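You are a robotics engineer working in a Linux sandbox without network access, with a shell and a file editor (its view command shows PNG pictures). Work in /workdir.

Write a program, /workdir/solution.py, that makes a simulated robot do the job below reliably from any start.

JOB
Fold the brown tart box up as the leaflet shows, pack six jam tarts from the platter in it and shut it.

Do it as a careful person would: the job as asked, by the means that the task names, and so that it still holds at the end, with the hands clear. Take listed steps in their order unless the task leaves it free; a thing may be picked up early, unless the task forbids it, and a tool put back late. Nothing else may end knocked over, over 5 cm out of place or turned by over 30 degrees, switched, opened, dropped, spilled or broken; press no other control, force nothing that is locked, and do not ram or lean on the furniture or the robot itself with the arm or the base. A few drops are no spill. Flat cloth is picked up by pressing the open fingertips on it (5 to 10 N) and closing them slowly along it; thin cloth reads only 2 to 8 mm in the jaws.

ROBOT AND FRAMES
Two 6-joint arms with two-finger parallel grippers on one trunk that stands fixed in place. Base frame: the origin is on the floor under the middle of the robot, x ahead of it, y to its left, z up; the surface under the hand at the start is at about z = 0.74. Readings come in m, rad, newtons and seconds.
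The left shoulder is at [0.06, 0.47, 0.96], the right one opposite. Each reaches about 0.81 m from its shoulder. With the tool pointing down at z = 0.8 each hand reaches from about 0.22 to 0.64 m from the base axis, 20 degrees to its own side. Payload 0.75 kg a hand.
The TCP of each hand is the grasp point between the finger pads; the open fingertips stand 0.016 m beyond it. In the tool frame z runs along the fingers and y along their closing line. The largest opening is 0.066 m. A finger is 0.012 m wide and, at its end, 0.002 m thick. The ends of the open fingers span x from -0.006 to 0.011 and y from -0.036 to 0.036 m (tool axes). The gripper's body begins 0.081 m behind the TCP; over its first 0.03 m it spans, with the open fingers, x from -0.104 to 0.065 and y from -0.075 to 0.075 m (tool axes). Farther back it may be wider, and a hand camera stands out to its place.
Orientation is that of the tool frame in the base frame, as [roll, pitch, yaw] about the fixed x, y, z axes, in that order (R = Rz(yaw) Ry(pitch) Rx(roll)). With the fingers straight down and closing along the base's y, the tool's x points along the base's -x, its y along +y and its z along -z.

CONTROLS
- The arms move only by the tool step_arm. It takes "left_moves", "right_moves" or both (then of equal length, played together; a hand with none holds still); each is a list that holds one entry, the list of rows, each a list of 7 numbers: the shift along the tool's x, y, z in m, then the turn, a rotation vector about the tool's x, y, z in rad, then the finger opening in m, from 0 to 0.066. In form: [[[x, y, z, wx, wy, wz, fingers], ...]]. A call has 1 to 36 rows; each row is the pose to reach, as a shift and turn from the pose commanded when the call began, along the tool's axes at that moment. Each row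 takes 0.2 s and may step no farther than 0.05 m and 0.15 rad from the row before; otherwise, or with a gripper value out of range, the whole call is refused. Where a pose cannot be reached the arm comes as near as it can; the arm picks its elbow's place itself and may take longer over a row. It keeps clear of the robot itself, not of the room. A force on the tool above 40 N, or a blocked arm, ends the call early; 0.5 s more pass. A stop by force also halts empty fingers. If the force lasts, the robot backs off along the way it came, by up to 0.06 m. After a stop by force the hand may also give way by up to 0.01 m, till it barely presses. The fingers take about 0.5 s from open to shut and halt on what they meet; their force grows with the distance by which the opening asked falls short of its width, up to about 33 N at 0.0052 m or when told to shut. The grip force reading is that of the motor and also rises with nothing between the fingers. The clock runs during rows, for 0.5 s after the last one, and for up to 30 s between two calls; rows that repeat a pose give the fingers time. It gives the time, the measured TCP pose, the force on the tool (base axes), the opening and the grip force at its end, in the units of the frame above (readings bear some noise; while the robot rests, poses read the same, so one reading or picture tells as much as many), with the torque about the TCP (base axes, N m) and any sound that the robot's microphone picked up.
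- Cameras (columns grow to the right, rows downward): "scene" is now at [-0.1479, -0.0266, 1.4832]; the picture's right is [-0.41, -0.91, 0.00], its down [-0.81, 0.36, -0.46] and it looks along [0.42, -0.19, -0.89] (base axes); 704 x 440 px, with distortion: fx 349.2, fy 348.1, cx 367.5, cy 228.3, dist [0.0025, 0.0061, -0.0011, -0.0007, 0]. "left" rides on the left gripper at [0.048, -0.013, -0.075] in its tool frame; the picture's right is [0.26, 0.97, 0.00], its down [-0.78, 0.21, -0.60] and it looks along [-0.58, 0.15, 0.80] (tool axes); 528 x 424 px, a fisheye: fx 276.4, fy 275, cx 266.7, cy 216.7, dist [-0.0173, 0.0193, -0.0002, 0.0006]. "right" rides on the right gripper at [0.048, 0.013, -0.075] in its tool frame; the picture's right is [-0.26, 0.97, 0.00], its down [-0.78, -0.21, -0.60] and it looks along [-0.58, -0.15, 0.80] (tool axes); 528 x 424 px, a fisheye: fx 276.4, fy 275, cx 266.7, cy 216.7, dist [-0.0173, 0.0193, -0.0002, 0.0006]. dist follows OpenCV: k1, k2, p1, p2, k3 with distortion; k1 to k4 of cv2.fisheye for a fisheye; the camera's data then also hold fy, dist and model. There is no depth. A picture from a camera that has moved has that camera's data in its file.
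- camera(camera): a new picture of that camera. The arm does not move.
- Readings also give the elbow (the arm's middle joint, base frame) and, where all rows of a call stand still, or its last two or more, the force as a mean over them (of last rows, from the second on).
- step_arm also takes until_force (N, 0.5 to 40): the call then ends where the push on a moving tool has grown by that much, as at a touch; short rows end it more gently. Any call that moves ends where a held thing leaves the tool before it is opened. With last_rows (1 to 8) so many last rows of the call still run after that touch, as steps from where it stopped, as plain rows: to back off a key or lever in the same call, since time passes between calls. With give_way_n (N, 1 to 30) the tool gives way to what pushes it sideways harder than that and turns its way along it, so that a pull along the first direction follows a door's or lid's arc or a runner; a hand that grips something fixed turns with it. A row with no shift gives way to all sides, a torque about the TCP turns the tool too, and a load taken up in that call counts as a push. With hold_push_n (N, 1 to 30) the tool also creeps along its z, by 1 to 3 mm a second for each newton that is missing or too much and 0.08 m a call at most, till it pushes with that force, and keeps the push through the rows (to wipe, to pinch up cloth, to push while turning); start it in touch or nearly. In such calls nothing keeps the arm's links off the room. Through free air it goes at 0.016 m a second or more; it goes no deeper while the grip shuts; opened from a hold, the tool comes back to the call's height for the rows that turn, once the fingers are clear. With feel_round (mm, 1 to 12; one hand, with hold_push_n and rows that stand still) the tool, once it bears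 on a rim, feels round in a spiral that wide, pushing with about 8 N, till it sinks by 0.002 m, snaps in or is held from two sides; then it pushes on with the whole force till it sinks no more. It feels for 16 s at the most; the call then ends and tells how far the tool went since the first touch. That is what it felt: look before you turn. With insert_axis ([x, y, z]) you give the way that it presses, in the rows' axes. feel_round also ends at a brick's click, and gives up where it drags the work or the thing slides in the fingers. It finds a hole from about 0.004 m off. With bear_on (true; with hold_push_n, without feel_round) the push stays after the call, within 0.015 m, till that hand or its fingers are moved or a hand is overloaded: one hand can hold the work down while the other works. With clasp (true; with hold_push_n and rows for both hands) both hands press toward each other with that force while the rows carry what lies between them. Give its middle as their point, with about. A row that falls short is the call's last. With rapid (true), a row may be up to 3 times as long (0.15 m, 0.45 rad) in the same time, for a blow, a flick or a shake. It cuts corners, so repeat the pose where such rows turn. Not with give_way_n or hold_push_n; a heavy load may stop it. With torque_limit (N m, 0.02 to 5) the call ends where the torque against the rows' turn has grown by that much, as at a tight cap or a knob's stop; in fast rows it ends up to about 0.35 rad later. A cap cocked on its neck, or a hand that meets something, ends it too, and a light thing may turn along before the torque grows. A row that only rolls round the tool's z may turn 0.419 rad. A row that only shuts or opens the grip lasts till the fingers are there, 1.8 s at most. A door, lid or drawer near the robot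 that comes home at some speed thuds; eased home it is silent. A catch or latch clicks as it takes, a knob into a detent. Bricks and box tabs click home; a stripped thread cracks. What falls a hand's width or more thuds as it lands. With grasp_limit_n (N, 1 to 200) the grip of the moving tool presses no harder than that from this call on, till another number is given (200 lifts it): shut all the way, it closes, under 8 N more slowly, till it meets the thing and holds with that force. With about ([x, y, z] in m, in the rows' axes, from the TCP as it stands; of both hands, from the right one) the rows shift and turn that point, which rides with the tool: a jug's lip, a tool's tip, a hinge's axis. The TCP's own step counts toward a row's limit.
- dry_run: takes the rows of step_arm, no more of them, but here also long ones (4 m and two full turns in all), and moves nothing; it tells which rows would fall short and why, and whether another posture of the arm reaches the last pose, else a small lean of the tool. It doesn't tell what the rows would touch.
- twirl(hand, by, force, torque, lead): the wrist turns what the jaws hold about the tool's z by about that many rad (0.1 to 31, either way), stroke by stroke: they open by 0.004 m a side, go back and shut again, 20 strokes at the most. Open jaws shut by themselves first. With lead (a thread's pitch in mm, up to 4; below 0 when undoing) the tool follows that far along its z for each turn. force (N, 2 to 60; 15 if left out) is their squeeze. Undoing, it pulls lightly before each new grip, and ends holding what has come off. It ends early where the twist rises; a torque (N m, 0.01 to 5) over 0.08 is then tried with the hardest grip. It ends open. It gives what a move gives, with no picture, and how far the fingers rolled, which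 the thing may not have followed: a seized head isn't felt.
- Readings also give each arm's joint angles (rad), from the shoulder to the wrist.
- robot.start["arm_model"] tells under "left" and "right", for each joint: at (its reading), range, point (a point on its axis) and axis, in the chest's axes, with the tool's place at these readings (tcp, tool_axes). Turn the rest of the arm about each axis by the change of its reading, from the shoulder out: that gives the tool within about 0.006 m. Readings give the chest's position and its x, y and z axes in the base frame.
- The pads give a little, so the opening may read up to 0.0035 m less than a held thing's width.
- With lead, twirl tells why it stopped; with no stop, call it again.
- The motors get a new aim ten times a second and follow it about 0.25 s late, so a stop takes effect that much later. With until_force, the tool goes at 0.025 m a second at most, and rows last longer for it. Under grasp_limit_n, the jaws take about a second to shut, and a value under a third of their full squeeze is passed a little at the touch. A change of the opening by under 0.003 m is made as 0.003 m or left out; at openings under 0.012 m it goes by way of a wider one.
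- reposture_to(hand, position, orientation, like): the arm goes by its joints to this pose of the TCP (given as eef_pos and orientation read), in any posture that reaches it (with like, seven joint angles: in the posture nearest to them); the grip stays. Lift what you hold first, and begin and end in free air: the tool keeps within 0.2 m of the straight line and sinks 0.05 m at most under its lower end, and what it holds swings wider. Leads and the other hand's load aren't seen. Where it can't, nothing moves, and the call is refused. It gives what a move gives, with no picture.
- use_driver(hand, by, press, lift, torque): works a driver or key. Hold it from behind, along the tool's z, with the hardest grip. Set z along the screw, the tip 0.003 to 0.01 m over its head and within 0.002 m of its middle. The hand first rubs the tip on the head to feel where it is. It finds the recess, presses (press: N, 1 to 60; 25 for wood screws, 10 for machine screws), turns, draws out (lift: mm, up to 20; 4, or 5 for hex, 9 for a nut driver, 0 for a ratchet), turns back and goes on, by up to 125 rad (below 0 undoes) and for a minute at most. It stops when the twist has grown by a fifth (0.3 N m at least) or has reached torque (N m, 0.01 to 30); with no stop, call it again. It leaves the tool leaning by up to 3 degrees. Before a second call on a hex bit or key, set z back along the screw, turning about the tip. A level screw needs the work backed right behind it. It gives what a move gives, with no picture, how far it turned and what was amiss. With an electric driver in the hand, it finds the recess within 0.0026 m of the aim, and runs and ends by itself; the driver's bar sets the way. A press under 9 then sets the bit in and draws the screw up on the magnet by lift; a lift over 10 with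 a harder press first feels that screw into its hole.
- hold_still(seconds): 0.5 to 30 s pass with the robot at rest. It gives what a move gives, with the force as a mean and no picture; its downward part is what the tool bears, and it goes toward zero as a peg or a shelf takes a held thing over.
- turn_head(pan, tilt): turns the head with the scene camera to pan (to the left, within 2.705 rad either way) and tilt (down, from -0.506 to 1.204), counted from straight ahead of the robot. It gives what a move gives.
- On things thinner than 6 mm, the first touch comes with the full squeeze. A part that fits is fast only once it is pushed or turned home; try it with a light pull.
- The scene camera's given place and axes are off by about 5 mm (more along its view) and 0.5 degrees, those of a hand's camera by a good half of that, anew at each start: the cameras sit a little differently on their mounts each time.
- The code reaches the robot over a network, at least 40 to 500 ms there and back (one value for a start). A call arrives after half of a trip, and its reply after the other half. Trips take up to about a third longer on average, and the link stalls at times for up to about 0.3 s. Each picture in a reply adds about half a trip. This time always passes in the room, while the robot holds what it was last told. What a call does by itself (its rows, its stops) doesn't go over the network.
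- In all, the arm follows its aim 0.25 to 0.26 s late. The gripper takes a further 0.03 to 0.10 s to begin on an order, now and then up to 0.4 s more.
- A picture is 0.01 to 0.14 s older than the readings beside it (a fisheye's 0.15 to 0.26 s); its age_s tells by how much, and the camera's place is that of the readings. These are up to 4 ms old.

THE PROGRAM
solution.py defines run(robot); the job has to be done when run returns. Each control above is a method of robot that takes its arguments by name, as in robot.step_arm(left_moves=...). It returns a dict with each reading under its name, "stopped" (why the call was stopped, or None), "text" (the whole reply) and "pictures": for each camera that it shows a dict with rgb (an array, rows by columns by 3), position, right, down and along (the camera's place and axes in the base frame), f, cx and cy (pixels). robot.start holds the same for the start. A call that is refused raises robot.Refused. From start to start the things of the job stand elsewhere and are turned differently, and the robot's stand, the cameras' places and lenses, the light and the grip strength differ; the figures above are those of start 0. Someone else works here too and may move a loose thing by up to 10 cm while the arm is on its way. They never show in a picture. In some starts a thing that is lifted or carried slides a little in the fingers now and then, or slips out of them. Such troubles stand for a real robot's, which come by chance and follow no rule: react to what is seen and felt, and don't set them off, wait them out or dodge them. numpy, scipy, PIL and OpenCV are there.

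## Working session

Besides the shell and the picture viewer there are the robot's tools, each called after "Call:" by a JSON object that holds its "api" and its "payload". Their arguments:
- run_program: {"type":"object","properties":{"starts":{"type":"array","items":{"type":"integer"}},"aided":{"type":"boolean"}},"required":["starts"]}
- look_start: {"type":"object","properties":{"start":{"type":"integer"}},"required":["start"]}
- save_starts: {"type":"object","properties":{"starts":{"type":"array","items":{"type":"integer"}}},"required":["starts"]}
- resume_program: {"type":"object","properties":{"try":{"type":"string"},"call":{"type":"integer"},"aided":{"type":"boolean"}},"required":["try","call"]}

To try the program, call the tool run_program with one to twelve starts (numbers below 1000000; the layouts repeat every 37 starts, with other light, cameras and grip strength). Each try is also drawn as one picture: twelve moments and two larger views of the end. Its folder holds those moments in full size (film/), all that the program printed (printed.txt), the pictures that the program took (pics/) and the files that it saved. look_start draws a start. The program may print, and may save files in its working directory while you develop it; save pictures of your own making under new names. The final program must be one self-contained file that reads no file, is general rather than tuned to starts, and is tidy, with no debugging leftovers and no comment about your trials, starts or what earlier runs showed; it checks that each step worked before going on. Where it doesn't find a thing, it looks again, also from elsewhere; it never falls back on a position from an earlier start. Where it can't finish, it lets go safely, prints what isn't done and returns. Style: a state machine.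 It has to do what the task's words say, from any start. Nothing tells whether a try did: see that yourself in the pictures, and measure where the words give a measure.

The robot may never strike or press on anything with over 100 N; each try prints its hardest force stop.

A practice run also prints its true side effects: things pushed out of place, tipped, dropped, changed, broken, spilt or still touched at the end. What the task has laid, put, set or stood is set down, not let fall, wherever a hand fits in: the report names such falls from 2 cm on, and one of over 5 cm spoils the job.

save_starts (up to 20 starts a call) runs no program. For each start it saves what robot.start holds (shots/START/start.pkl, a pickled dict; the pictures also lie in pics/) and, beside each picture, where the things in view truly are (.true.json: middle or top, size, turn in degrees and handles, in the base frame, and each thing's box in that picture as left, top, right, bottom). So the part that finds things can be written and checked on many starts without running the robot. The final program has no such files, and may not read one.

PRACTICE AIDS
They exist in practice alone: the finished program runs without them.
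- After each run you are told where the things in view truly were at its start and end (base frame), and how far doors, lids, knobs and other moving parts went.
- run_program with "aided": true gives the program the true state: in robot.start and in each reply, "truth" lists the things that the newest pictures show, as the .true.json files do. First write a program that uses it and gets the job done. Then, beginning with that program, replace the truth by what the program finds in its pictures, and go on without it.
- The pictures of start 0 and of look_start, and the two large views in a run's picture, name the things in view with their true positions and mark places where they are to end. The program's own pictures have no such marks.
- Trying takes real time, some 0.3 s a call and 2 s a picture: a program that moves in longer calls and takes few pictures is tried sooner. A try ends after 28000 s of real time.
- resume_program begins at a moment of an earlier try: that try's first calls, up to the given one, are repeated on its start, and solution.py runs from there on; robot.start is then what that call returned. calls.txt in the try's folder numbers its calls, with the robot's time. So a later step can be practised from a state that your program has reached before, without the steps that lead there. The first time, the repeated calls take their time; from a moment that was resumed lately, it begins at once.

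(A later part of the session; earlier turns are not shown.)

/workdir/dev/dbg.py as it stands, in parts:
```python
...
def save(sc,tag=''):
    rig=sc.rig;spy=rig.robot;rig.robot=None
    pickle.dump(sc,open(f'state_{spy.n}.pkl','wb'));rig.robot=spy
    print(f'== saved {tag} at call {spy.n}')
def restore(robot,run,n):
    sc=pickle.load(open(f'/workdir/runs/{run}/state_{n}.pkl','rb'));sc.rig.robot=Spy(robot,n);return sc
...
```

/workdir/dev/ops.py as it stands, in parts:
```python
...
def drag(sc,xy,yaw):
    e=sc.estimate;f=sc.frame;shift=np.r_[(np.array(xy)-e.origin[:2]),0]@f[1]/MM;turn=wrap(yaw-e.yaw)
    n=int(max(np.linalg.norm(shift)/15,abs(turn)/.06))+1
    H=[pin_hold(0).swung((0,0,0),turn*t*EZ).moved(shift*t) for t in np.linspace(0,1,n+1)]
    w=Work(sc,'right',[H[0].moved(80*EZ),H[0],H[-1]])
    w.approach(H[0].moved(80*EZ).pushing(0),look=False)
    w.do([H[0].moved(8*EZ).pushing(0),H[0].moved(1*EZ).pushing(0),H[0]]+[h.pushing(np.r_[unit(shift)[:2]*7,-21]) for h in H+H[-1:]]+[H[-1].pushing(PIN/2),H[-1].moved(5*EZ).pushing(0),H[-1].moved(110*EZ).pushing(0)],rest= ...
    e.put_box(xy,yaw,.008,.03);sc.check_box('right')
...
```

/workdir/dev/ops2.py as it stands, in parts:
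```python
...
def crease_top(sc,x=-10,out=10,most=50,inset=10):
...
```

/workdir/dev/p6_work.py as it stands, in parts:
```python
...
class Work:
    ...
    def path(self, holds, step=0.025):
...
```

```bash
cd /workdir/dev; cat ops.py
```

```text
from ex import *
def pinch_outline(seam,length,inset,most):
    width=min(66,length+inset+5)
    return [seam.hold(-inset,z,lean,width) for z,lean in ((70,0),(3.5,-3),(3.5,most/2),(3.5,most))]
def pinch(sc,seam,length,angle,inset,most,squeeze,gap=1.2,late=5):
    w=Work(sc,'right',pinch_outline(seam,length,inset,most))
    span=inset+length*np.cos(angle*DEG)+1.5*np.sin(angle*DEG);wide=min(66,span+5);lean=(gap-3)/wide/DEG
    def pinned(lean,width,grip=None,push=PIN,z=3.5): return seam.hold(-inset,z,lean,width,grip=grip,push=push)
    w.approach(pinned(0,wide,push=0,z=70));w.arrive(pinned(lean,wide,push=0,z=7))
    w.do([pinned(lean,wide,push=0,z=4)]+[pinned(lean,wide)]*3+[pinned(lean,span,span-8)]*6,squeeze);note(w,'grip span %.1f'%span)
    held=w.width
    ok=w.do([pinned(a,held-max(a,0)*.08,held-11) for a in steps(lean,24,3.5)],squeeze);note(w,'24',True);held=w.width;lean=24
    if ok:
        ok=w.do([pinned(a,held-(a-24)*.15,held-12) for a in steps(24,most,4)],late,rest=1);note(w,'top',True);held=w.width;lean=most
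    if ok:
        inset=-(w.fingertip(-1)-seam.origin)@seam.out
        w.do([pinned(a,held,held-9) for a in steps(most,most-20,6)],late);lean=most-20
    w.do([pinned(lean,held+3,push=PIN/2),pinned(lean,held+6,push=0,z=6),pinned(lean,min(66,held+12),push=0,z=15),pinned(lean,min(66,held+12),push=0,z=65)],late,rest=1)
def lift_ear(sc,s):
    n='far' if s>0 else 'near'
    pinch(sc,Seam(s*114,-EAR_Y,-EY),51.4,0,8,38,5);guess(sc,n+' back ear',18,6);sc.check_box('right')
def fold_over(sc,seam,length,angle,most):
    wide=length*np.cos(angle*DEG)+14
    w=Work(sc,'right',[seam.hold(-3,70,0,wide),seam.hold(-3,5,0,wide),seam.on_flap(115,20,3),seam.on_flap(most,15,3)])
    w.approach(seam.hold(-3,70,0,wide));w.arrive(seam.hold(-3,5.5,0,wide))
    edge=length*np.cos(angle*DEG);depth=length*np.sin(angle*DEG)-4;r=length-depth-4
    w.do([seam.hold(-3+1.5*t,5.5+(r-5.5)*t*t,0,wide+(3-wide)*t,grip=max(0,wide+(-3-wide)*t)) for t in np.linspace(0,1,9)[1:]],rest=2);note(w,'clamp r %.1f'%r,True)
    r=w.fingertip()[2]-1.5-7
    w.do([seam.on_flap(a,r,3,grip=0) for a in steps(90,most-6,5)],rest=1);note(w,'most-6',True)
    w.do([seam.on_flap(a,r,3,grip=0) for a in steps(most-6,most,2)],rest=1);note(w,'most',True)
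    w.do([seam.on_flap(a,r+5,3,grip=0) for a in steps(most,82,6.5)]+[seam.on_flap(82,r+5,22)]*3+[seam.on_flap(82,75,22)],rest=1)
def raise_side(sc,s):
    n='far' if s>0 else 'near';e=sc.estimate
    for k in range(3):
        ang=e.angle(n+' side')/DEG
        if ang>29: break
        if ang<8: pinch(sc,Seam(s*SIDE_X,-106,s*EX),41.6,ang,12,38,10)
        else: pinch(sc,Seam(s*SIDE_X,-70,s*EX),43.5,ang,12,40,10)
        guess(sc,n+' side',ang+18,9);guess(sc,n+' back ear',e.angle(n+' back ear')/DEG,5);e.loosen_box(.006,.02);sc.check_box('right');save(sc)
    fold_over(sc,Seam(s*SIDE_X,-98,s*EX),43.5,e.angle(n+' side')/DEG,137)
    guess(sc,n+' side',80,5);guess(sc,n+' back ear',10,7);sc.estimate.loosen_box(.008,.03);sc.check_box('right')

def corner_hold(sx,sy,tip,lean,z=3.5,push=PIN,pin=(30,-30)):
    reach=np.array([-sx*(tip[0]-pin[0]),sy*(tip[1]-pin[1]),0.])
    return Seam(sx*(SIDE_X-pin[0]),sy*(EAR_Y+pin[1]),unit(reach)).hold(0,z,lean,min(66,np.linalg.norm(reach)),push=push)
SWEEP=[((-24,7),4),((-17,16),4),((-9,23),4),((0,27),4),((9,27),4),((17,23),5),((24,16),5),((29,8),6),((32,0),7),((34,-7),8),((35,-13),9),((35,-18),10),((34,-22),11)]
def sweep_ear(sc,sx,sy):
    n=('far' if sx>0 else 'near')+(' front ear' if sy>0 else ' back ear')
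    H=[corner_hold(sx,sy,*s) for s in SWEEP]
    w=Work(sc,'right',[corner_hold(sx,sy,*SWEEP[0],z=80)]+H[::3])
    w.approach(corner_hold(sx,sy,*SWEEP[0],z=80,push=0));w.arrive(corner_hold(sx,sy,*SWEEP[0],z=8,push=0));note(w,'in',True)
    w.do([corner_hold(sx,sy,*SWEEP[0],z=4,push=0),H[0]]+H[:7]);note(w,'mid',True)
    w.do(H[7:],rest=2);note(w,'end',True)
    last=((27,30),5)
    w.do([corner_hold(sx,sy,*s) for s in (((33,-10),9),((31,4),7),((29,18),6),last)]+[corner_hold(sx,sy,*last,push=PIN/2),corner_hold(sx,sy,*last,z=6,push=0),corner_hold(sx,sy,*last,z=80,push=0)],rest=1)
    guess(sc,n,68,8);sc.estimate.loosen_box(.005,.02);sc.check_box('right')

def pin_hold(y=-25,lean=0,z=3.5,push=PIN,x=0,width=60):
    return Hold((x,y,z),rot(lean*DEG*EX)@-EZ,EX,width,push=push)
def drag(sc,xy,yaw):
    e=sc.estimate;f=sc.frame;shift=np.r_[(np.array(xy)-e.origin[:2]),0]@f[1]/MM;turn=wrap(yaw-e.yaw)
    n=int(max(np.linalg.norm(shift)/15,abs(turn)/.06))+1
    H=[pin_hold(0).swung((0,0,0),turn*t*EZ).moved(shift*t) for t in np.linspace(0,1,n+1)]
    w=Work(sc,'right',[H[0].moved(80*EZ),H[0],H[-1]])
    w.approach(H[0].moved(80*EZ).pushing(0),look=False)
    w.do([H[0].moved(8*EZ).pushing(0),H[0].moved(1*EZ).pushing(0),H[0]]+[h.pushing(np.r_[unit(shift)[:2]*7,-21]) for h in H+H[-1:]]+[H[-1].pushing(PIN/2),H[-1].moved(5*EZ).pushing(0),H[-1].moved(110*EZ).pushing(0)],rest=2)
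    e.put_box(xy,yaw,.008,.03);sc.check_box('right')
def side_hold(sc,s,y,lean,width,r=17,**o):
    a=sc.estimate.angle(('far' if s>0 else 'near')+' side');up=np.cos(a)*s*EX+np.sin(a)*EZ
    return Hold(np.array([s*SIDE_X,y,1.5])+r*up,-(np.cos(lean*DEG)*up+np.sin(lean*DEG)*EY),cross(up,EY),width,**o)
def pitch(sc,s,end,most,push=16,lean=-15):
    y=end*76;piv=(0,FRONT_Y if end>0 else BACK_Y,1.5)
    shut=side_hold(sc,s,y,end*lean,3,grip=0);op=side_hold(sc,s,y,end*lean,24)
    def at(a): return shut.swung(piv,-end*a*DEG*EX).pushing(push*min(1,a/15))
    w=Work(sc,'right',[op.drawn_back(70),op,at(most/2),at(most)])
    w.approach(op.drawn_back(70));w.do([op]+[shut]*4,rest=1);note(w,'grip',True)
    w.do([at(a) for a in steps(0,most/2,5)],rest=1);note(w,'half','scene')
    w.do([at(a) for a in steps(most/2,most,5)],rest=1);note(w,'most','scene')
    w.do([at(a) for a in steps(most,0,6)]+[op]*3+[op.drawn_back(70)],rest=2)
    guess(sc,'front' if end>0 else 'back',25,10);sc.estimate.loosen_box(.008,.03);sc.check_box('right')

def roll_hold(u,z,out,width,grip=None,x=-40,side=15,push=0):
    """The left hand's inner pad end at u beyond the front crease."""
    along=-unit(np.array([-np.tan(side*DEG),np.tan(out*DEG),1]))
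    return Hold((x,FRONT_Y+u,z+1.5),along,rot(-out*DEG*EX)@EY,width,finger=-1,grip=grip,push=push)
def table(rows,size=12):
    rows=np.array(rows,float);out=[rows[0]]
    for a,b in zip(rows,rows[1:]):
        n=int(np.ceil(np.hypot(*(b-a)[:2])/size));out+=[a+(b-a)*k/n for k in range(1,n+1)]
    return out
RAISE=[(82,45,20,0),(64,48,20,0),(26,70,18,8),(-7,72,14,24)]
ROLL=[(-7,72,14,24),(-28,58,10,36),(-32,41,6,42),(-27,26,6,34),(-18,17,6,23)]
def pin_floor(sc):
    pin=pin_hold(-42,22,x=-5,z=4.5)
    r=Work(sc,'right',[pin.moved(80*EZ),pin])
    r.approach(pin.moved(70*EZ).pushing(0),look=False)
    r.do([pin.moved(8*EZ).pushing(0),pin.moved(EZ).pushing(0),pin,pin,pin],rest=1);note(r,'pin');return r,pin
def unpin(r,pin): r.do([pin.pushing(PIN/2),pin.moved(5*EZ).pushing(0),pin.moved(110*EZ).pushing(0)],rest=1)
def roll_front(sc):
    e=sc.estimate;rig=sc.rig
    r,pin=pin_floor(sc)
    w=Work(sc,'left',[roll_hold(95,110,20,0)]+[roll_hold(*k) for k in RAISE+ROLL])
    w.approach(roll_hold(95,110,20,0));w.arrive(roll_hold(*RAISE[0]));note(w,'start',True)
    w.do([roll_hold(*k) for k in table(RAISE)],rest=1);note(w,'raised',True)
    T=table(ROLL,8)
    w.do([roll_hold(*k) for k in T[:5]],rest=1);note(w,'over',True)
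    w.do([roll_hold(*k) for k in T[5:8]],rest=1);note(w,'level',True)
    w.do([roll_hold(*k) for k in T[8:]],rest=1);note(w,'down',True)
    w.do([roll_hold(-12,15,6,16,10)]+[roll_hold(-8.3,14,6,9.8,0)]*4,rest=1);note(w,'squeeze',True)
    w.do([roll_hold(-8.3,14,a,9.8,0) for a in (3,0)],rest=1);note(w,'lean',True)
    w.do([roll_hold(-20,14,6,30)]*3+[roll_hold(-20,110,6,30)],rest=2)
    for k in ('front','top','inner'): guess(sc,k,90,3)
    note(w,'free',True);unpin(r,pin);note(w,'scene','scene');save(sc)

def press_over(sc,seam,length,most,hand='right'):
    inset=length-3
    tip=seam.toward(most)*(.66*length)+1.5*seam.toward(most-90)+inset*seam.out-1.5*EZ
    w1=np.linalg.norm(tip);l1=np.arctan2(tip[2],tip@seam.out)/DEG;w0=min(66,inset+25);wm=inset*1.22
    def pinned(lean,width,grip=None,push=PIN,z=3.5): return seam.hold(-inset,z,lean,width,grip=grip,push=push)
    w=Work(sc,hand,[pinned(0,w0,z=75),pinned(0,w0),pinned(l1,wm),pinned(l1,w1)])
    w.approach(pinned(0,w0,push=0,z=75),look=False);w.arrive(pinned(0,w0,push=0,z=8))
    lean_in=[pinned(l1*t,w0+(wm-w0)*t) for t in np.linspace(0,1,7)]
    w.do([pinned(0,w0,push=0,z=4),lean_in[0]]+lean_in);note(w,'leant',True)
    w.do([pinned(l1,a,a-1.5) for a in steps(wm,w1,4)],rest=2);note(w,'pressed %.1f %.1f'%(l1,w1),True)
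    w.do([pinned(l1,a) for a in steps(w1,wm,8)]+lean_in[::-1]+[pinned(0,w0,push=PIN/2),pinned(0,w0,push=0,z=6),pinned(0,w0,push=0,z=90)],rest=2)

def chain_hold(t1,t2,t3,out,force,rho=33,lead=0,x=-53,width=None,grip=None):
    d=lambda a: np.array([np.cos(a*DEG),np.sin(a*DEG)])
    tot=t1+t2+t3;P=43*d(t1)+6.8*d(t1+t2)+rho*d(tot)+(1.5+lead)*d(tot-90)
    P[0]+=3*np.clip((180-tot)/50,0,1)
    if width is None: width=np.clip(6-P[0],0,66)
    n=d(tot+90)*force
    return roll_hold(P[0],P[1],out,width,grip,x=x,push=np.array([0,n[0],n[1]]))
def blend(rows,size=9):
    rows=np.array(rows,float);out=[rows[0]]
    for a,b in zip(rows,rows[1:]):
        n=int(np.ceil(abs((b-a)[:3].sum())/size));out+=[a+(b-a)*k/n for k in range(1,n+1)]
    return out
def roll2(sc):
    e=sc.estimate;rig=sc.rig
    r,pin=pin_floor(sc)
    t=[e.angle(k)/DEG for k in ('front','top','inner')]
    K=[(*t,16,0),(72,42,5,14,2),(85,52,8,12,4),(88,70,12,9,7),(90,75,30,6,10),(90,80,55,6,10),(90,85,75,6,8)]
    first=chain_hold(*K[0],lead=10)
    w=Work(sc,'left',[first.moved(50*EZ)]+[chain_hold(*k) for k in K])
    w.approach(first.moved(50*EZ));w.arrive(first);note(w,'start',True)
    w.do([chain_hold(*k) for k in blend(K[:3])],rest=1);note(w,'145',True)
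    for i in (2,3,4,5):
        w.do([chain_hold(*k) for k in blend(K[i:i+2])],rest=1);note(w,'%d'%sum(K[i+1][:3]),True)
    w.do([roll_hold(-12,13,6,16,10,x=-53)]+[roll_hold(-8.3,12,6,9.8,0,x=-53)]*4,rest=1);note(w,'squeeze',True)
    w.do([roll_hold(-8.3,12,a,9.8,0,x=-53) for a in (3,0)],rest=1);note(w,'lean',True)
    w.do([roll_hold(-20,14,6,30,x=-53)]*3+[roll_hold(-20,110,6,30,x=-53)],rest=2)
    for k in ('front','top','inner'): guess(sc,k,90,3)
    note(w,'free',True);unpin(r,pin);note(w,'scene','scene');save(sc)

def curl(sc,x=-15,out=20,most=143,low=3,hand='right'):
    f=sc.estimate.angle('front')/DEG;seam=Seam(x,FRONT_Y,EY);length=41.3
    c=seam.point(0,1.5)+49.8*seam.toward(f)
    tip=c+4*seam.toward(f)+3.5*seam.toward(f+90);rel=f+out
    wide=(length-4)*np.cos(rel*DEG)+5*np.sin(rel*DEG)+9
    def grip(angle,crease,r,width,**o): return Hold(crease+r*seam.toward(angle),-seam.toward(angle),seam.toward(angle-90),width,**o)
    first=Hold(tip,-seam.toward(90-out),seam.toward(-out),wide,finger=-1)
    r=length-(length-4)*np.sin(rel*DEG)-2
    down=seam.point(49.8,low-1.5)
    w=Work(sc,hand,[first.drawn_back(50),first,grip(90,c,r,3),grip(most,down,r,3)])
    w.approach(first.drawn_back(50));w.arrive(first);note(w,'start r %.1f'%r,True)
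    end=c+r*seam.toward(90-out)
    w.do([Hold(tip+(end-1.5*seam.toward(-out)-tip)*t*t,-seam.toward(90-out),seam.toward(-out),wide+(3-wide)*t,finger=-1,grip=max(0,wide+(-3-wide)*t)) for t in np.linspace(0,1,8)[1:]],rest=2);note(w,'clamp',True)
    w.do([grip(90-out+(10+out)*t,c+(down-c)*t,r,3,grip=0,push=12*t) for t in np.linspace(0,1,7)[1:]],rest=1);note(w,'100',True)
    w.do([grip(a,down,r,3,grip=0,push=12) for a in steps(100,most,5)],rest=1);note(w,'most',True)
    up=seam.point(46,14)
    w.do([grip(most+(105-most)*t,down+(up-down)*t*t,r,3,grip=0) for t in np.linspace(0,1,7)[1:]]+[grip(105,up,r,22)]*3+[grip(105,up,80,22)],rest=1)
    guess(sc,'front',15,5);guess(sc,'top',15,12);guess(sc,'inner',70,12);sc.estimate.loosen_box(.008,.03);sc.check_box(hand)

def d2(a): return np.array([np.cos(a*DEG),np.sin(a*DEG)])
def straddle(P,out,width,finger,force=(0,0),x=-53,grip=None):
    side=np.interp(out,(5,30),(28,5))
    closing=rot(-out*DEG*EX)@EY
    along=-(np.cos(side*DEG)*(rot(-out*DEG*EX)@EZ)-np.sin(side*DEG)*EX)
    return Hold((x,FRONT_Y+P[0],P[1]+1.5),along,closing,width,finger=finger,grip=grip,push=np.array([0,*force],float))
def lift_hold(f,out=30,width=66,gap=0,force=3):
    P=np.interp(f,(14,60,88),(46,42,40))*d2(f-np.interp(f,(14,60),(7,2.2)))+[gap,0]
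    return straddle(P,out,width,1,force*d2(f+90))
def tuck_hold(t1,t2,t3,out,force,rho=33,lead=0,grip=None):
    tot=t1+t2+t3;P=43*d2(t1)+6.8*d2(t1+t2)+rho*d2(tot)+(1.5+lead)*d2(tot-90)
    P[0]+=2*np.clip((180-tot)/20,0,1)
    n=d2(t1-90);w=(2-P@n)/(d2(-out)@n)
    return straddle(P,out,w,-1,force*d2(tot+90),grip=grip)
def roll3(sc):
    e=sc.estimate;rig=sc.rig
    f,t2,t3=[e.angle(k)/DEG for k in ('front','top','inner')]
    K=[(86,t2+2,t3+2,32,0),(86,20,76,22,5),(87,45,80,14,7),(88,70,82,8,7),(90,85,88,5,5)]
    first=lift_hold(f,gap=14,force=0)
    L=[lift_hold(a) for a in steps(f,86,7)]
    plan=[first.moved(70*EZ),first]+L[::3]+[tuck_hold(*k) for k in K]
    r,pin=pin_floor(sc)
    why('left',plan,sc.frame,sc.obstacles+[TABLE],sc.other_arm('left'))
    w=Work(sc,'left',plan)
    w.approach(first.moved(70*EZ));w.arrive(first);note(w,'start',True)
    w.do([lift_hold(f)]+L,rest=1);note(w,'raised',True)
    w.do([lift_hold(86,36,66),lift_hold(86,38,52),lift_hold(86,38,41),tuck_hold(*K[0])],rest=1);note(w,'land',True)
    for i in range(4):
        w.do([tuck_hold(*k) for k in blend(K[i:i+2],7)[1:]],rest=1);note(w,'%d'%sum(K[i+1][:3]),True)
    w.do([straddle((-8.3,11),3,9.8,-1,grip=0)]*4,rest=1);note(w,'squeeze',True)
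    w.do([straddle((-20,14),6,30,-1)]*3+[straddle((-20,110),6,30,-1)],rest=2)
    note(w,'free',True);unpin(r,pin);note(w,'scene','scene');save(sc)

def notch_hold(t1,t2,t3,rho,out,force,width,lead=0):
    tot=t1+t2+t3;P=43*d2(t1)+6.8*d2(t1+t2)+rho*d2(tot)+(1.5+lead)*d2(tot-90)
    P[0]+=2*np.clip((180-tot)/20,0,1)
    return straddle(P,out,width,-1,force*d2(min(tot+90,max(tot+60,270))))
def roll4(sc):
    e=sc.estimate;rig=sc.rig
    f,t2,t3=[e.angle(k)/DEG for k in ('front','top','inner')]
    K=[(f,t2,t3,15,25,0,17),(60,1,78,15,25,3,17),(76,2,88,16,25,4,18),(87,3,95,18,22,5,21),(88,8,105,26,16,8,30),(88,25,108,30,12,9,29),(89,55,100,32,7,9,23),(90,85,88,33,5,7,14)]
    first=notch_hold(*K[0],lead=12)
    plan=[first.moved(50*EZ),first]+[notch_hold(*k) for k in K]
    r,pin=pin_floor(sc)
    w=Work(sc,'left',plan)
    w.approach(first.moved(50*EZ));w.arrive(first);note(w,'start',True)
    w.do([notch_hold(*k) for k in blend(K[:3],8)],10,rest=1);note(w,'166',True)
    for i in range(2,7):
        w.do([notch_hold(*k) for k in blend(K[i:i+2],6)[1:]],10,rest=1);note(w,'%d'%sum(K[i+1][:3]),True)
    w.do([straddle((-8.3,11),3,9.8,-1,grip=0)]*4,rest=1);note(w,'squeeze',True)
    w.do([straddle((-20,14),6,30,-1)]*3,rest=2);note(w,'open',True)
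    w.do([straddle((-20,110),6,30,-1)],rest=2)
    note(w,'free',True);unpin(r,pin);note(w,'scene','scene');save(sc)

def flatten(sc,seam,length,angle,most,hand='right',lean=42,depth=12):
    r=length-depth
    def tip(a,width,push=0,lean=lean):
        return Hold(seam.point(0,1.5)+r*seam.toward(a)+1.5*seam.toward(a-90),-seam.toward(90+lean),seam.toward(lean),width,finger=1,push=push)
    down=np.array([0,0,-1.])
    w=Work(sc,hand,[seam.on_flap(angle,r+50,22),seam.on_flap(angle,r,22),seam.on_flap(90+lean,r,3),tip(most,11)])
    w.approach(seam.on_flap(angle,r+50,22));w.arrive(seam.on_flap(angle,r,22))
    w.do([seam.on_flap(angle,r,3,grip=0)]*4,rest=1);note(w,'grip',True)
    w.do([seam.on_flap(a,r,3,grip=0,push=down*np.interp(a,(90,120),(2,8))) for a in steps(angle,90+lean,6)],rest=1);note(w,'leant',True)
    w.do([tip(a,np.interp(a,(90+lean,140,most),(6,8,11)),down*7) for a in steps(90+lean,most,4)],rest=2);note(w,'pressed',True)
    w.do([tip(a,12) for a in steps(most,90+lean,9)]+[seam.on_flap(a,r+2,np.interp(a,(90,90+lean),(24,12))) for a in steps(90+lean,90,7)]+[seam.on_flap(90,r+55,24)],rest=1)

def stick_hold(t1,t2,t3,out,force,rho=30,lead=0,gap=0.5):
    tot=t1+t2+t3;P=43*d2(t1)+6.8*d2(t1+t2)+rho*d2(tot)+(1.5+lead)*d2(tot-90)
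    P[0]+=2*np.clip((180-tot)/20,0,1)
    n=d2(t1-90);w=min(36,(1.5+gap-P@n)/(d2(-out)@n)) if t1>55 else 30
    return straddle(P,out,w,-1,force*d2(min(tot+90,max(tot+60,270))))
def roll5(sc):
    e=sc.estimate;rig=sc.rig
    f,t2,t3=[e.angle(k)/DEG for k in ('front','top','inner')]
    K=[(f,t2,t3,36,0),(60,1,84,36,2),(74,1,90,32,3),(83,1,94,24,4),(84,3,112,18,7),(86,22,112,13,9),(88,50,104,8,9),(90,85,88,5,7)]
    first=stick_hold(*K[0],lead=12)
    plan=[first.moved(50*EZ),first]+[stick_hold(*k) for k in K]
    r,pin=pin_floor(sc)
    w=Work(sc,'left',plan)
    w.approach(first.moved(50*EZ));w.arrive(first);note(w,'start',True)
    w.do([stick_hold(*k) for k in blend(K[:3],8)],10,rest=1);note(w,'165',True)
    for i in range(2,7):
        w.do([stick_hold(*k) for k in blend(K[i:i+2],6)[1:]],10,rest=1);note(w,'%d'%sum(K[i+1][:3]),True)
    w.do([straddle((-8.3,13),3,9.8,-1,grip=0)]*4,rest=1);note(w,'squeeze',True)
    w.do([straddle((-20,14),6,30,-1)]*3,rest=2);note(w,'open',True)
    w.do([straddle((-20,110),6,30,-1)],rest=2)
    note(w,'free',True);unpin(r,pin);note(w,'scene','scene');save(sc)

def wall_hold(x,y,z,lean,width,**o):
    return Hold((x,y,z),rot(lean*DEG*EX)@-EZ,EX,width,**o)
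def hold_side(sc,y=-35,lean=18,s=-1):
    op=wall_hold(s*(SIDE_X+6),y,14,lean,32);up=wall_hold(s*SIDE_X,y,14,lean,3,grip=0)
    r=Work(sc,'right',[op.drawn_back(70),op,up])
    r.approach(op.drawn_back(70),look=False);r.do([op,wall_hold(s*(SIDE_X+3),y,14,lean,14),up,up,up,up,up.pushing(27),up.pushing(27)],rest=1);note(r,'held',True)
    guess(sc,'near side' if s<0 else 'far side',90,2)
    return r,up,op
def let_side_go(r,up,op):
    r.do([up]+[op]*3+[op.drawn_back(70)],rest=1)
def raise_hold(f,out,width,r=43.5,force=3,gap=0,x=-53):
    return straddle(r*d2(f)+(1.5+gap)*d2(f-90),out,width,1,force*d2(f+90),x=x)
def roll6(sc):
    e=sc.estimate;rig=sc.rig
    f,t2,t3=[e.angle(k)/DEG for k in ('front','top','inner')]
    K=[(90,1,72,32,1),(90,1,90,22,4),(90,3,112,16,7),(90,22,112,12,9),(90,50,104,8,9),(90,85,88,5,7)]
    R=[raise_hold(a,np.interp(a,(50,92),(42,37)),33) for a in steps(f,93,7)]
    first=raise_hold(f,42,33,force=0).moved((0,24,10))
    plan=[first.moved(50*EZ),first]+R[::3]+[stick_hold(*k) for k in K]
    held=hold_side(sc)
    why('left',plan,sc.frame,sc.obstacles+[TABLE],sc.other_arm('left'))
    w=Work(sc,'left',plan)
    w.approach(first.moved(50*EZ));w.arrive(first);note(w,'start',True)
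    w.do([raise_hold(f,42,33,force=0).moved((0,12,4))]+R[:3],10,rest=1);note(w,'66',True)
    w.do(R[3:],10,rest=1);note(w,'raised',True)
    for i in range(5):
        w.do([stick_hold(*k) for k in blend(K[i:i+2],6)[i>0:]],10,rest=1);note(w,'%d'%sum(K[i+1][:3]),True)
    w.do([straddle((-8.3,13),3,9.8,-1,grip=0)]*4,rest=1);note(w,'squeeze',True)
    w.do([straddle((-20,14),6,30,-1)]*3,rest=2);note(w,'open',True)
    w.do([straddle((-20,110),6,30,-1)],rest=2)
    note(w,'free',True);let_side_go(*held);note(w,'scene','scene');save(sc)

def roof_hold(t2,t3,out,force,slack,rho=30,x=-53):
    tot=90+t2+t3;P=np.array([0,43.])+6.8*d2(90+t2)+rho*d2(tot)+1.5*d2(tot-90)
    w=(1.5+slack-P[0])/np.cos(out*DEG)
    return straddle(P,out,w,-1,(0,-force),x=x)
def roll7(sc):
    e=sc.estimate;rig=sc.rig
    f,t2,t3=[e.angle(k)/DEG for k in ('front','top','inner')]
    K=[(1,68,38,2,2),(2,90,34,5,3),(10,115,24,8,4),(25,125,14,9,4),(60,112,5,9,2),(85,95,2,9,0)]
    R=[raise_hold(a,np.interp(a,(50,90),(42,38)),40,r=np.interp(a,(50,90),(43.5,39))) for a in steps(f,88,7)]
    first=raise_hold(f,42,40,force=0).moved((0,24,10))
    plan=[first.moved(50*EZ),first]+R[::3]+[roof_hold(*k) for k in K]
    held=hold_side(sc)
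    w=Work(sc,'left',plan)
    w.approach(first.moved(50*EZ));w.arrive(first);note(w,'start',True)
    w.do([raise_hold(f,42,40,force=0).moved((0,12,4))]+R,10,rest=1);note(w,'raised',True);save(sc)
    for i in range(5):
        k0,k1=np.array(K[i],float),np.array(K[i+1],float)
        w.do([roof_hold(*(k0+(k1-k0)*t)) for t in np.linspace(0,1,5)[1:]],rest=1);note(w,'%d'%(90+sum(K[i+1][:2])),True)
    w.do([straddle((-8.3,13),2,9.8,-1,(0,-9),grip=0)]*4,rest=1);note(w,'squeeze',True)
    w.do([straddle((-8.3,10),2,9.8,-1,(0,-20),grip=0)]*2,rest=1);note(w,'press',True)
    w.do([straddle((-18,14),2,30,-1)]*3,rest=2);note(w,'open',True)
    w.do([straddle((-18,110),6,30,-1)],rest=2)
    note(w,'free',True);let_side_go(*held);note(w,'scene','scene');save(sc)

def compass_hold(u,z,out,width,force,squeeze=0,x=-53):
    return straddle((u,z),out,width,1,(-force[0],-force[1]),x=x,grip=None if not squeeze else 0)
def mix(a,b,n): return [np.array(a,float)+(np.array(b,float)-np.array(a,float))*t for t in np.linspace(0,1,n+1)[1:]]
def C(k,squeeze=0): return compass_hold(*k[:4],k[4:6],squeeze)
def top_hold(z,push=0,x=75,u=-5,lean=14,side=15,twist=60):
    along=-unit(np.array([np.tan(side*DEG),-np.tan(lean*DEG),1]))
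    return Hold((x,FRONT_Y+u,z),along,rot_z(twist*DEG)@EY,17,push=push)
```

```bash
cd /workdir/dev; cat ops2.py; cat ../solution.py
```

```text
from ops import *
WALL_Y=(FRONT_Y+FRONT_Y-6.8)/2
def front_hold(x,z,width,side=0,**o):
    return Hold((x,WALL_Y,z),rot(side*DEG*EY)@-EZ,EY,width,**o)
def tip_up(sc,most=85):
    op=front_hold(0,22,34);shut=front_hold(0,22,9.8,grip=0)
    def at(a): return shut.swung((0,BACK_Y,1.5),a*DEG*EX).moved(min(2,a/5)*EZ)
    w=Work(sc,'right',[op.drawn_back(70),op,at(most/2),at(most)])
    w.approach(op.drawn_back(70));w.do([op]+[shut]*4,rest=1);note(w,'grip',True)
    w.do([at(a) for a in steps(0,most/2,5)],rest=1);note(w,'half','scene')
    w.do([at(a) for a in steps(most/2,most,5)],rest=1);note(w,'most','scene')
    w.do([at(a) for a in steps(most,0,6)],rest=1);note(w,'down','scene')
    w.do([op]*3+[op.drawn_back(70)],rest=2)
    guess(sc,'back',40,10);guess(sc,'lid',0,5);sc.estimate.loosen_box(.008,.03);sc.check_box('scene')
def on_panel(name,angles,point,along,closing,width,**o):
    r,t=panel_poses(HALF_CARD*EZ,np.eye(3),{k:v*DEG for k,v in angles.items()})[name]
    return Hold(t/MM+r@point,r@along,r@closing,width,**o)
def wing_hold(s,back,lid,angle,lean,width,out=0,r=27,depth=12,**o):
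    name=('far' if s>0 else 'near')+' wing'
    along=np.array([-s*np.sin(lean*DEG),np.cos(lean*DEG),0])
    return on_panel(name,{'back':back,'lid':lid,name:angle},np.array([s*(WING_X+r),-322+depth,0])-out*along,along,EZ,width,**o)
def sweep2(sc,sx,sy,pin,path,back,rest):
    n=('far' if sx>0 else 'near')+(' front ear' if sy>0 else ' back ear')
    def H(s,**o): return corner_hold(sx,sy,*s,pin=pin,**o)
    w=Work(sc,'right',[H(path[0],z=80)]+[H(s) for s in path[::2]+path[-1:]])
    w.approach(H(path[0],z=80,push=0));w.arrive(H(path[0],z=8,push=0));note(w,'in',True)
    w.do([H(path[0],z=4,push=0),H(path[0])]+[H(s) for s in path],rest=2);note(w,'end',True)
    w.do([H(s) for s in back]+[H(back[-1],push=PIN/2),H(back[-1],z=6,push=0),H(back[-1],z=80,push=0)],rest=1)
    guess(sc,n,rest,8);sc.estimate.loosen_box(.005,.02);sc.check_box('right')
def tip2(sc,s,most,y=50,lean=10):
    shut=side_hold(sc,s,y,lean,3,grip=0);op=side_hold(sc,s,y,lean,24)
    def at(a): return shut.swung((0,BACK_Y,1.5),a*DEG*EX).moved(min(2,a/5)*EZ)
    w=Work(sc,'right',[op.drawn_back(70),op,at(most/2),at(most)])
    w.approach(op.drawn_back(70));w.do([op]+[shut]*4,rest=1);note(w,'grip',True)
    w.do([at(a) for a in steps(0,most/2,5)],rest=1);note(w,'half','scene')
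    w.do([at(a) for a in steps(most/2,most,5)],rest=1);note(w,'most','scene')
    w.do([at(a) for a in steps(most,0,6)],rest=1);note(w,'down','scene')
    w.do([op]*3+[op.drawn_back(70)],rest=2)
    guess(sc,'back',38,10);guess(sc,'lid',0,6);sc.estimate.loosen_box(.008,.03);sc.check_box('scene')
def pitch2(sc,s,end,most,push=16,lean=-15,y=76,r=17):
    y=end*y;piv=(0,FRONT_Y if end>0 else BACK_Y,1.5)
    shut=side_hold(sc,s,y,end*lean,3,r,grip=0);op=side_hold(sc,s,y,end*lean,24,r)
    def at(a): return shut.swung(piv,-end*a*DEG*EX).pushing(push*min(1,a/15))
    w=Work(sc,'right',[op.drawn_back(70),op,at(most/2),at(most)])
    w.approach(op.drawn_back(70));w.do([op]+[shut]*4,rest=1);note(w,'grip',True)
    w.do([at(a) for a in steps(0,most/3,5)],rest=1);note(w,'third',True)
    w.do([at(a) for a in steps(most/3,most*2/3,5)],rest=1);note(w,'2/3',True)
    w.do([at(a) for a in steps(most*2/3,most,5)],rest=1);note(w,'most',True)
    w.do([at(a) for a in steps(most,0,6)],rest=1);note(w,'down',True)
    w.do([op]*3+[op.drawn_back(70)],rest=2)
    guess(sc,'front' if end>0 else 'back',25 if end>0 else 42,10);sc.estimate.loosen_box(.008,.03);sc.check_box('right')
def pitch3(sc,s,most,y=0,lean=8,r=17):
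    shut=side_hold(sc,s,y,lean,3,r,grip=0);op=side_hold(sc,s,y,lean,24,r)
    def at(a): return shut.swung((0,BACK_Y,1.5),a*DEG*EX).moved(np.interp(a,(0,15,65,80),(0,3,3,0))*EZ).pushing(np.interp(a,(68,82),(0,22)))
    w=Work(sc,'right',[op.drawn_back(70),op,at(most/2),at(most)])
    w.approach(op.drawn_back(70));w.do([op]+[shut]*4,rest=1);note(w,'grip',True)
    w.do([at(a) for a in steps(0,most/3,5)],rest=1);note(w,'third','scene')
    w.do([at(a) for a in steps(most/3,most*2/3,5)],rest=1);note(w,'2/3','scene')
    w.do([at(a) for a in steps(most*2/3,most,5)],rest=1);note(w,'most','scene')
    w.do([at(a) for a in steps(most,0,6)],rest=1);note(w,'down','scene')
    w.do([op]*3+[op.drawn_back(70)],rest=2)
    guess(sc,'back',42,10);guess(sc,'lid',0,6);sc.estimate.loosen_box(.008,.03);sc.check_box('right')
def ear_hold(sc,s,end,lean,width,side=None,r=30,height=18,**o):
    n='far' if s>0 else 'near';ear=n+(' front ear' if end>0 else ' back ear');e=sc.estimate
    A={n+' side':e.angle(n+' side')/DEG if side is None else side,ear:e.angle(ear)/DEG}
    return on_panel(ear,A,np.array([s*(SIDE_X+height),end*(EAR_Y+r),0]),np.array([-s*np.cos(lean*DEG),-end*np.sin(lean*DEG),0]),EZ,width,**o)
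def pitch4(sc,s,most,lean):
    op=ear_hold(sc,s,1,lean,24);shut0=ear_hold(sc,s,1,lean,3,grip=0);shut=ear_hold(sc,s,1,lean,3,side=80,grip=0)
    def at(a): return shut.swung((0,BACK_Y,1.5),a*DEG*EX).moved(np.interp(a,(0,15,65,80),(0,2,2,0))*EZ).pushing(np.interp(a,(68,82),(0,16)))
    w=Work(sc,'right',[op.drawn_back(70),op,at(most/2),at(most)])
    w.approach(op.drawn_back(70));w.do([op]+[shut0]*4,rest=1);note(w,'grip',True)
    w.do([at(a) for a in steps(0,most/3,5)],rest=1);note(w,'third','scene')
    w.do([at(a) for a in steps(most/3,most*2/3,5)],rest=1);note(w,'2/3','scene')
    w.do([at(a) for a in steps(most*2/3,most,5)],rest=1);note(w,'most','scene')
    w.do([at(a) for a in steps(most,0,6)],rest=1);note(w,'down','scene')
    w.do([op]*3+[op.drawn_back(70)],rest=2)
    guess(sc,'back',42,10);guess(sc,'lid',0,6);sc.estimate.loosen_box(.008,.03);sc.check_box('right')
def press_hold(z,push=0,x=-40,u=14,out=28,side=15):
    along=-unit(np.array([-np.tan(side*DEG),np.tan(out*DEG),1]))
    return Hold((x,FRONT_Y+u,z),along,EX,30,push=push)
def twist_wing(sc,s,lean,most,up,lid=None):
    e=sc.estimate;n=('far' if s>0 else 'near')+' wing'
    b,l,a0=[e.angle(k)/DEG for k in ('back','lid',n)];lid=l if lid is None else lid
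    def G(b,l,a,**o): return wing_hold(s,b,l,a,lean,3,grip=0,**o)
    op=wing_hold(s,b,l,a0,lean,28)
    w=Work(sc,'right',[op.drawn_back(50),op]+[G(up,lid,a) for a in np.linspace(a0,most,6)])
    w.approach(op.drawn_back(50))
    b,l,a0=[e.angle(k)/DEG for k in ('back','lid',n)];op=wing_hold(s,b,l,a0,lean,28)
    w.arrive(op);note(w,'open',True)
    w.do([G(b,l,a0)]*4,rest=1);note(w,'grip',True)
    w.do([G(b+(up-b)*t,l+(lid-l)*t,a0) for t in np.linspace(0,1,9)[1:]],rest=1);note(w,'up',True)
    last=a0
    for m in (90,130,140,most):
        w.do([G(up,lid,a) for a in steps(last,m,6)],rest=1);note(w,str(m),True);last=m
    w.do([G(up,lid,a) for a in steps(most,80,7)],rest=1);note(w,'80',True)
    w.do([G(up+(b-up)*t,lid+(l-lid)*t,80) for t in np.linspace(0,1,9)[1:]])
    op=wing_hold(s,b,l,80,lean,28)
    w.do([op]*3+[op.drawn_back(50)],rest=2)
    guess(sc,n,80,6);guess(sc,'back',b,6);guess(sc,'lid',l,6);sc.check_box('right')
def now(sc): return {k:sc.estimate.angle(k)/DEG for k in FOLDS}
def between(A,B,size=6):
    n=max(1,int(np.ceil(sum(abs(B[k]-A[k]) for k in B)/size)))
    return [{**A,**{k:A[k]+(B[k]-A[k])*i/n for k in B}} for i in range(1,n+1)]
def vee_hold(sc,s,side,angle,extra=0,r=34,d=34,height=26):
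    n='far' if s>0 else 'near'
    P=panel_poses(HALF_CARD*EZ,np.eye(3),{n+' side':side*DEG,n+' back ear':angle*DEG})
    def at(name,y): return P[name][1]/MM+P[name][0]@[s*(SIDE_X+height),y,-1.5]
    a,b=at(n+' side',-EAR_Y+d),at(n+' back ear',-EAR_Y-r)
    up=P[n+' side'][0]@[s,0,0];apex=at(n+' side',-EAR_Y);c=unit(b-a)
    across=cross(up,c);across*=np.sign(across@(apex-a))
    return Hold((a+b)/2+10*across,-up,c,min(66,np.linalg.norm(b-a)+extra))
def squeeze_ear(sc,s,most=163):
    n='far' if s>0 else 'near';e=sc.estimate
    def H(a,x=0): return vee_hold(sc,s,min(85,now(sc)[n+' side']+11),a,x)
    a0=now(sc)[n+' back ear']
    w=Work(sc,'right',[H(a0,12).drawn_back(55),H(a0,12),H(120),H(most)])
    w.approach(H(a0,12).drawn_back(55));a0=now(sc)[n+' back ear'];w.arrive(H(a0,12));note(w,'in',True)
    w.do([H(a,-2) for a in steps(a0,115,5)],rest=1);note(w,'115',True)
    w.do([H(a,np.interp(a,(140,most),(-2,0))) for a in steps(115,most,5)],rest=2);note(w,'most',True)
    w.do([H(a) for a in steps(most,85,8)]+[H(85,14),H(85,14).drawn_back(55)],rest=1)
    guess(sc,n+' back ear',88,5);guess(sc,n+' side',now(sc)[n+' side'],3);e.loosen_box(.005,.02);sc.check_box('right')
def fold_held(sc,panel,point,along,keys,show=True):
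    def G(A,width=3,grip=0): return on_panel(panel,A,np.array(point,float),np.array(along,float),EZ,width,grip=grip)
    def plan(A):
        out=[]
        for k in keys: out.append(between(A,k));A=out[-1][-1]
        return out
    A=now(sc);op=G(A,28,28)
    w=Work(sc,'right',[op.drawn_back(50),op]+[G(B) for leg in plan(A) for B in leg[::-4][::-1]])
    w.approach(op.drawn_back(50));A=now(sc);op=G(A,28,28)
    w.arrive(op);note(w,'open',True)
    w.do([G(A)]*4,rest=1);note(w,'grip',True)
    for leg,k in zip(plan(A),keys):
        w.do([G(B) for B in leg],rest=1);note(w,str(k),True)
    B=leg[-1];op=G(B,28,28)
    w.do([op]*3+[op.drawn_back(50)],rest=2)
    for k in set().union(*keys): guess(sc,k,B[k],7)
    sc.estimate.loosen_box(.004,.015);sc.check_box('right')
def twist(sc,s,lean=10,most=130,up=45):
    n=('far' if s>0 else 'near')+' wing';b=now(sc)['back']
    fold_held(sc,n,(s*(WING_X+26),-310,0),(-s*np.sin(lean*DEG),np.cos(lean*DEG),0),[{'back':up},{n:70},{n:most},{n:70},{'back':b}])
def press_over2(sc,seam,length,angle,most,rho=25,inset=40):
    P=np.array([-inset,3.])
    def at(a,push=PIN,z=3.5,extra=0):
        tip=rho*d2(a)+1.5*d2(a-90)+[0,1.5]-P
        lean=np.degrees(np.arctan2(tip[1],tip[0]));lean=min(lean,np.interp(a,(70,120),(4,36)))
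        E=length*d2(a)+1.5*d2(a-90)+[0,1.5]-P
        wd=E@d2(lean) if a<90+lean else tip@d2(lean)
        return seam.hold(-inset,z,lean,min(66,wd+extra),push=push)
    w=Work(sc,'right',[at(angle,0,75,9),at(angle,extra=9),at(120),at(most)])
    w.approach(at(angle,0,75,9));w.arrive(at(angle,0,8,9));note(w,'in',True)
    w.do([at(angle,0,4,9)]+[at(angle,extra=9)]*2+[at(a) for a in steps(angle,125,5)],rest=1);note(w,'125',True)
    w.do([at(a) for a in steps(125,most,4)],rest=2);note(w,'most',True)
    w.do([at(a) for a in steps(most,85,7)]+[at(85,PIN/2,extra=9),at(85,0,6,9),at(85,0,75,9)],rest=1)
def lean_pin(x,y,z,az,lean,push=0,width=30):
    d=np.array([-np.sin(az*DEG),np.cos(az*DEG),0])
    return Hold((x,y,z),-(np.cos(lean*DEG)*EZ+np.sin(lean*DEG)*d),cross(d,EZ),width,push=push)
def left_pin(sc,x=-30,y=70,az=15,lean=30,z=3.5):
    H=lambda zz,p=0: lean_pin(x,y,zz,az,lean,p)
    L=Work(sc,'left',[H(z).drawn_back(80),H(z)],(-1,))
    L.approach(H(z).drawn_back(80),look=False);L.do([H(z+12),H(z+2)]+[H(z,PIN)]*3,rest=1);note(L,'pin')
    return L,H
def left_unpin(L,H,z=3.5): L.do([H(z,PIN/2),H(z+5),H(z).drawn_back(90)],rest=1)
def tip_pin(x,y,z,az,lean,push=0,width=8):
    d=np.array([-np.sin(az*DEG),np.cos(az*DEG),0])
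    return Hold((x,y,z),-(np.cos(lean*DEG)*EZ+np.sin(lean*DEG)*d),d,width,finger=1,push=push)
def left_pin(sc,x=0,y=80,az=5,lean=24,z=3.5,ways=(1,-1)):
    H=lambda zz,p=0: tip_pin(x,y,zz,az,lean,p)
    L=Work(sc,'left',[H(z).drawn_back(80),H(z)],ways)
    L.approach(H(z).drawn_back(80),look=False);L.do([H(z+12),H(z+2)]+[H(z,PIN)]*3,rest=1);note(L,'pin')
    return L,H
def vee(s,a,extra=0): return vee_hold(None,s,88,a,extra)
def squeeze_ear(sc,s,most=165):
    n='far' if s>0 else 'near';e=sc.estimate
    def entry():
        A=now(sc);return vee(s,A[n+' back ear'],6).moved((s*(43.5*np.cos(A[n+' side']*DEG)+7),-8,0)),A[n+' back ear']
    first,a0=entry()
    w=Work(sc,'right',[first.drawn_back(55),first,vee(s,a0),vee(s,120),vee(s,most)])
    w.approach(first.drawn_back(55));first,a0=entry();w.arrive(first);note(w,'in',True)
    w.do([first.moved((-s*10,0,0))]+[vee(s,a,-2) for a in steps(a0,115,5)],rest=1);note(w,'115',True)
    w.do([vee(s,a,np.interp(a,(140,most),(-2,0))) for a in steps(115,most,5)],rest=2);note(w,'most',True)
    w.do([vee(s,a) for a in steps(most,85,8)]+[first,first.drawn_back(55)],rest=1)
    guess(sc,n+' back ear',88,5);guess(sc,n+' side',now(sc)[n+' side'],4);sc.check_box('right')
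def left_pin(sc,x=10,y=93,az=28,lean=28,z=3.5,ways=(1,-1)):
    H=lambda zz,p=0: lean_pin(x,y,zz,az,lean,p,10)
    L=Work(sc,'left',[H(z).drawn_back(80),H(z)],ways)
    L.approach(H(z).drawn_back(80),look=False);L.do([H(z).drawn_back(14),H(z+2)]+[H(z,PIN)]*3,rest=1);note(L,'pin')
    return L,H
def crease_top(sc,x=-10,out=10,most=50,inset=10):
    seam=Seam(x,FRONT_Y,EY)
    def H(f,lean,w,gap=0,push=0,grip=None):
        p=(43-inset)*d2(f)+(2+gap)*d2(f+90)
        return seam.hold(p[0],p[1]+1.5,lean,w,push=push,grip=grip)
    def first(gap):
        f=now(sc)['front'];rel=(f+out)*DEG
        return H(f,-out,min(66,(48.1+inset)*np.cos(rel)+3*np.sin(rel)+9),gap)
    w=Work(sc,'right',[first(0).drawn_back(55),first(0),H(0,0,13),H(0,most,4)])
    w.approach(first(0).drawn_back(55));f=now(sc)['front'];w.arrive(first(1));note(w,'start',True)
    w0=first(0).width/MM
    w.do([H(f,-out,a) for a in steps(w0,28,6)],rest=1);note(w,'bent',True)
    w.do([H(f*(1-t),-out*(1-t),28-13*t) for t in np.linspace(0,1,6)[1:]]+[H(0,0,15,push=PIN)]*2,rest=1);note(w,'pinned',True)
    w.do([H(0,a,np.interp(a,(0,most),(15,5)),push=PIN) for a in steps(0,most,5)],rest=1);note(w,'most',True)
    w.do([H(0,a,np.interp(a,(0,most),(30,5)),push=PIN) for a in steps(most,0,7)]+[H(0,0,34,push=PIN/2),H(0,0,40,4),H(0,0,40,90)],rest=1)
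    guess(sc,'front',15,5);guess(sc,'top',70,15);guess(sc,'inner',5,12);sc.estimate.loosen_box(.006,.02);sc.check_box('right')
def left_pin(sc,x=10,y=130,z=3.5,ways=(1,-1),least=15,reach=.56):
    f=sc.frame;v=(shoulder('left')-f[0])@f[1]-np.array([x,y,0])*MM
    az=np.degrees(np.arctan2(-v[0],v[1]));lean=max(least,np.degrees(np.arcsin((np.hypot(*v[:2])-reach)/.216)))
    H=lambda zz,p=0: lean_pin(x,y,zz,az,lean,p,10)
    print('pin az %.0f lean %.0f'%(az,lean))
    L=Work(sc,'left',[H(z).drawn_back(80),H(z)],ways)
    L.approach(H(z).drawn_back(80),look=False);L.do([H(z).drawn_back(14),H(z+2)]+[H(z,PIN)]*3,rest=1);note(L,'pin')
    return L,H
def things3(sc):
    sc.things={'platter':Block([.529,.113,.745],rot_z(-3*DEG),(.085,.135,.005))}
    for i,c in enumerate([(.574,.112),(.579,.198),(.566,.021),(.492,.207),(.487,.114),(.483,.03)]): sc.things[i]=Block([*c,.7605],np.eye(3),(.025,.025,.0105))
import sys;sys.path.insert(0,'/workdir/dev')
from ops2 import *
def run(robot):
    sc=restore(robot,'090_start3',196);r=sc.rig.robot;e=sc.estimate
    drag(sc,(.44,-.28),0*DEG)
    pitch(sc,-1,1,62,lean=-6);save(sc)
    drag(sc,(.405,-.185),-3*DEG);save(sc)
    pitch4(sc,-1,92,12);save(sc)
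    crease_top(sc);save(sc)
```

```bash
cd /workdir; cat > solution.py <<'E'
import sys;sys.path.insert(0,'/workdir/dev')
from ops2 import *
def run(robot):
    sc=restore(robot,'091_start3',226);r=sc.rig.robot;e=sc.estimate
    drag(sc,(.42,-.25),0*DEG);save(sc)
    crease_top(sc);save(sc)
E
ls runs/091_start3 | head -30
```

```text
calls.txt
film
film.png
o199_loc.png
o201_loc.png
o209_loc.png
o212_loc.png
o214_loc.png
o226_loc.png
pics
printed.txt
solution.py
state_209.pkl
state_212.pkl
state_226.pkl
```

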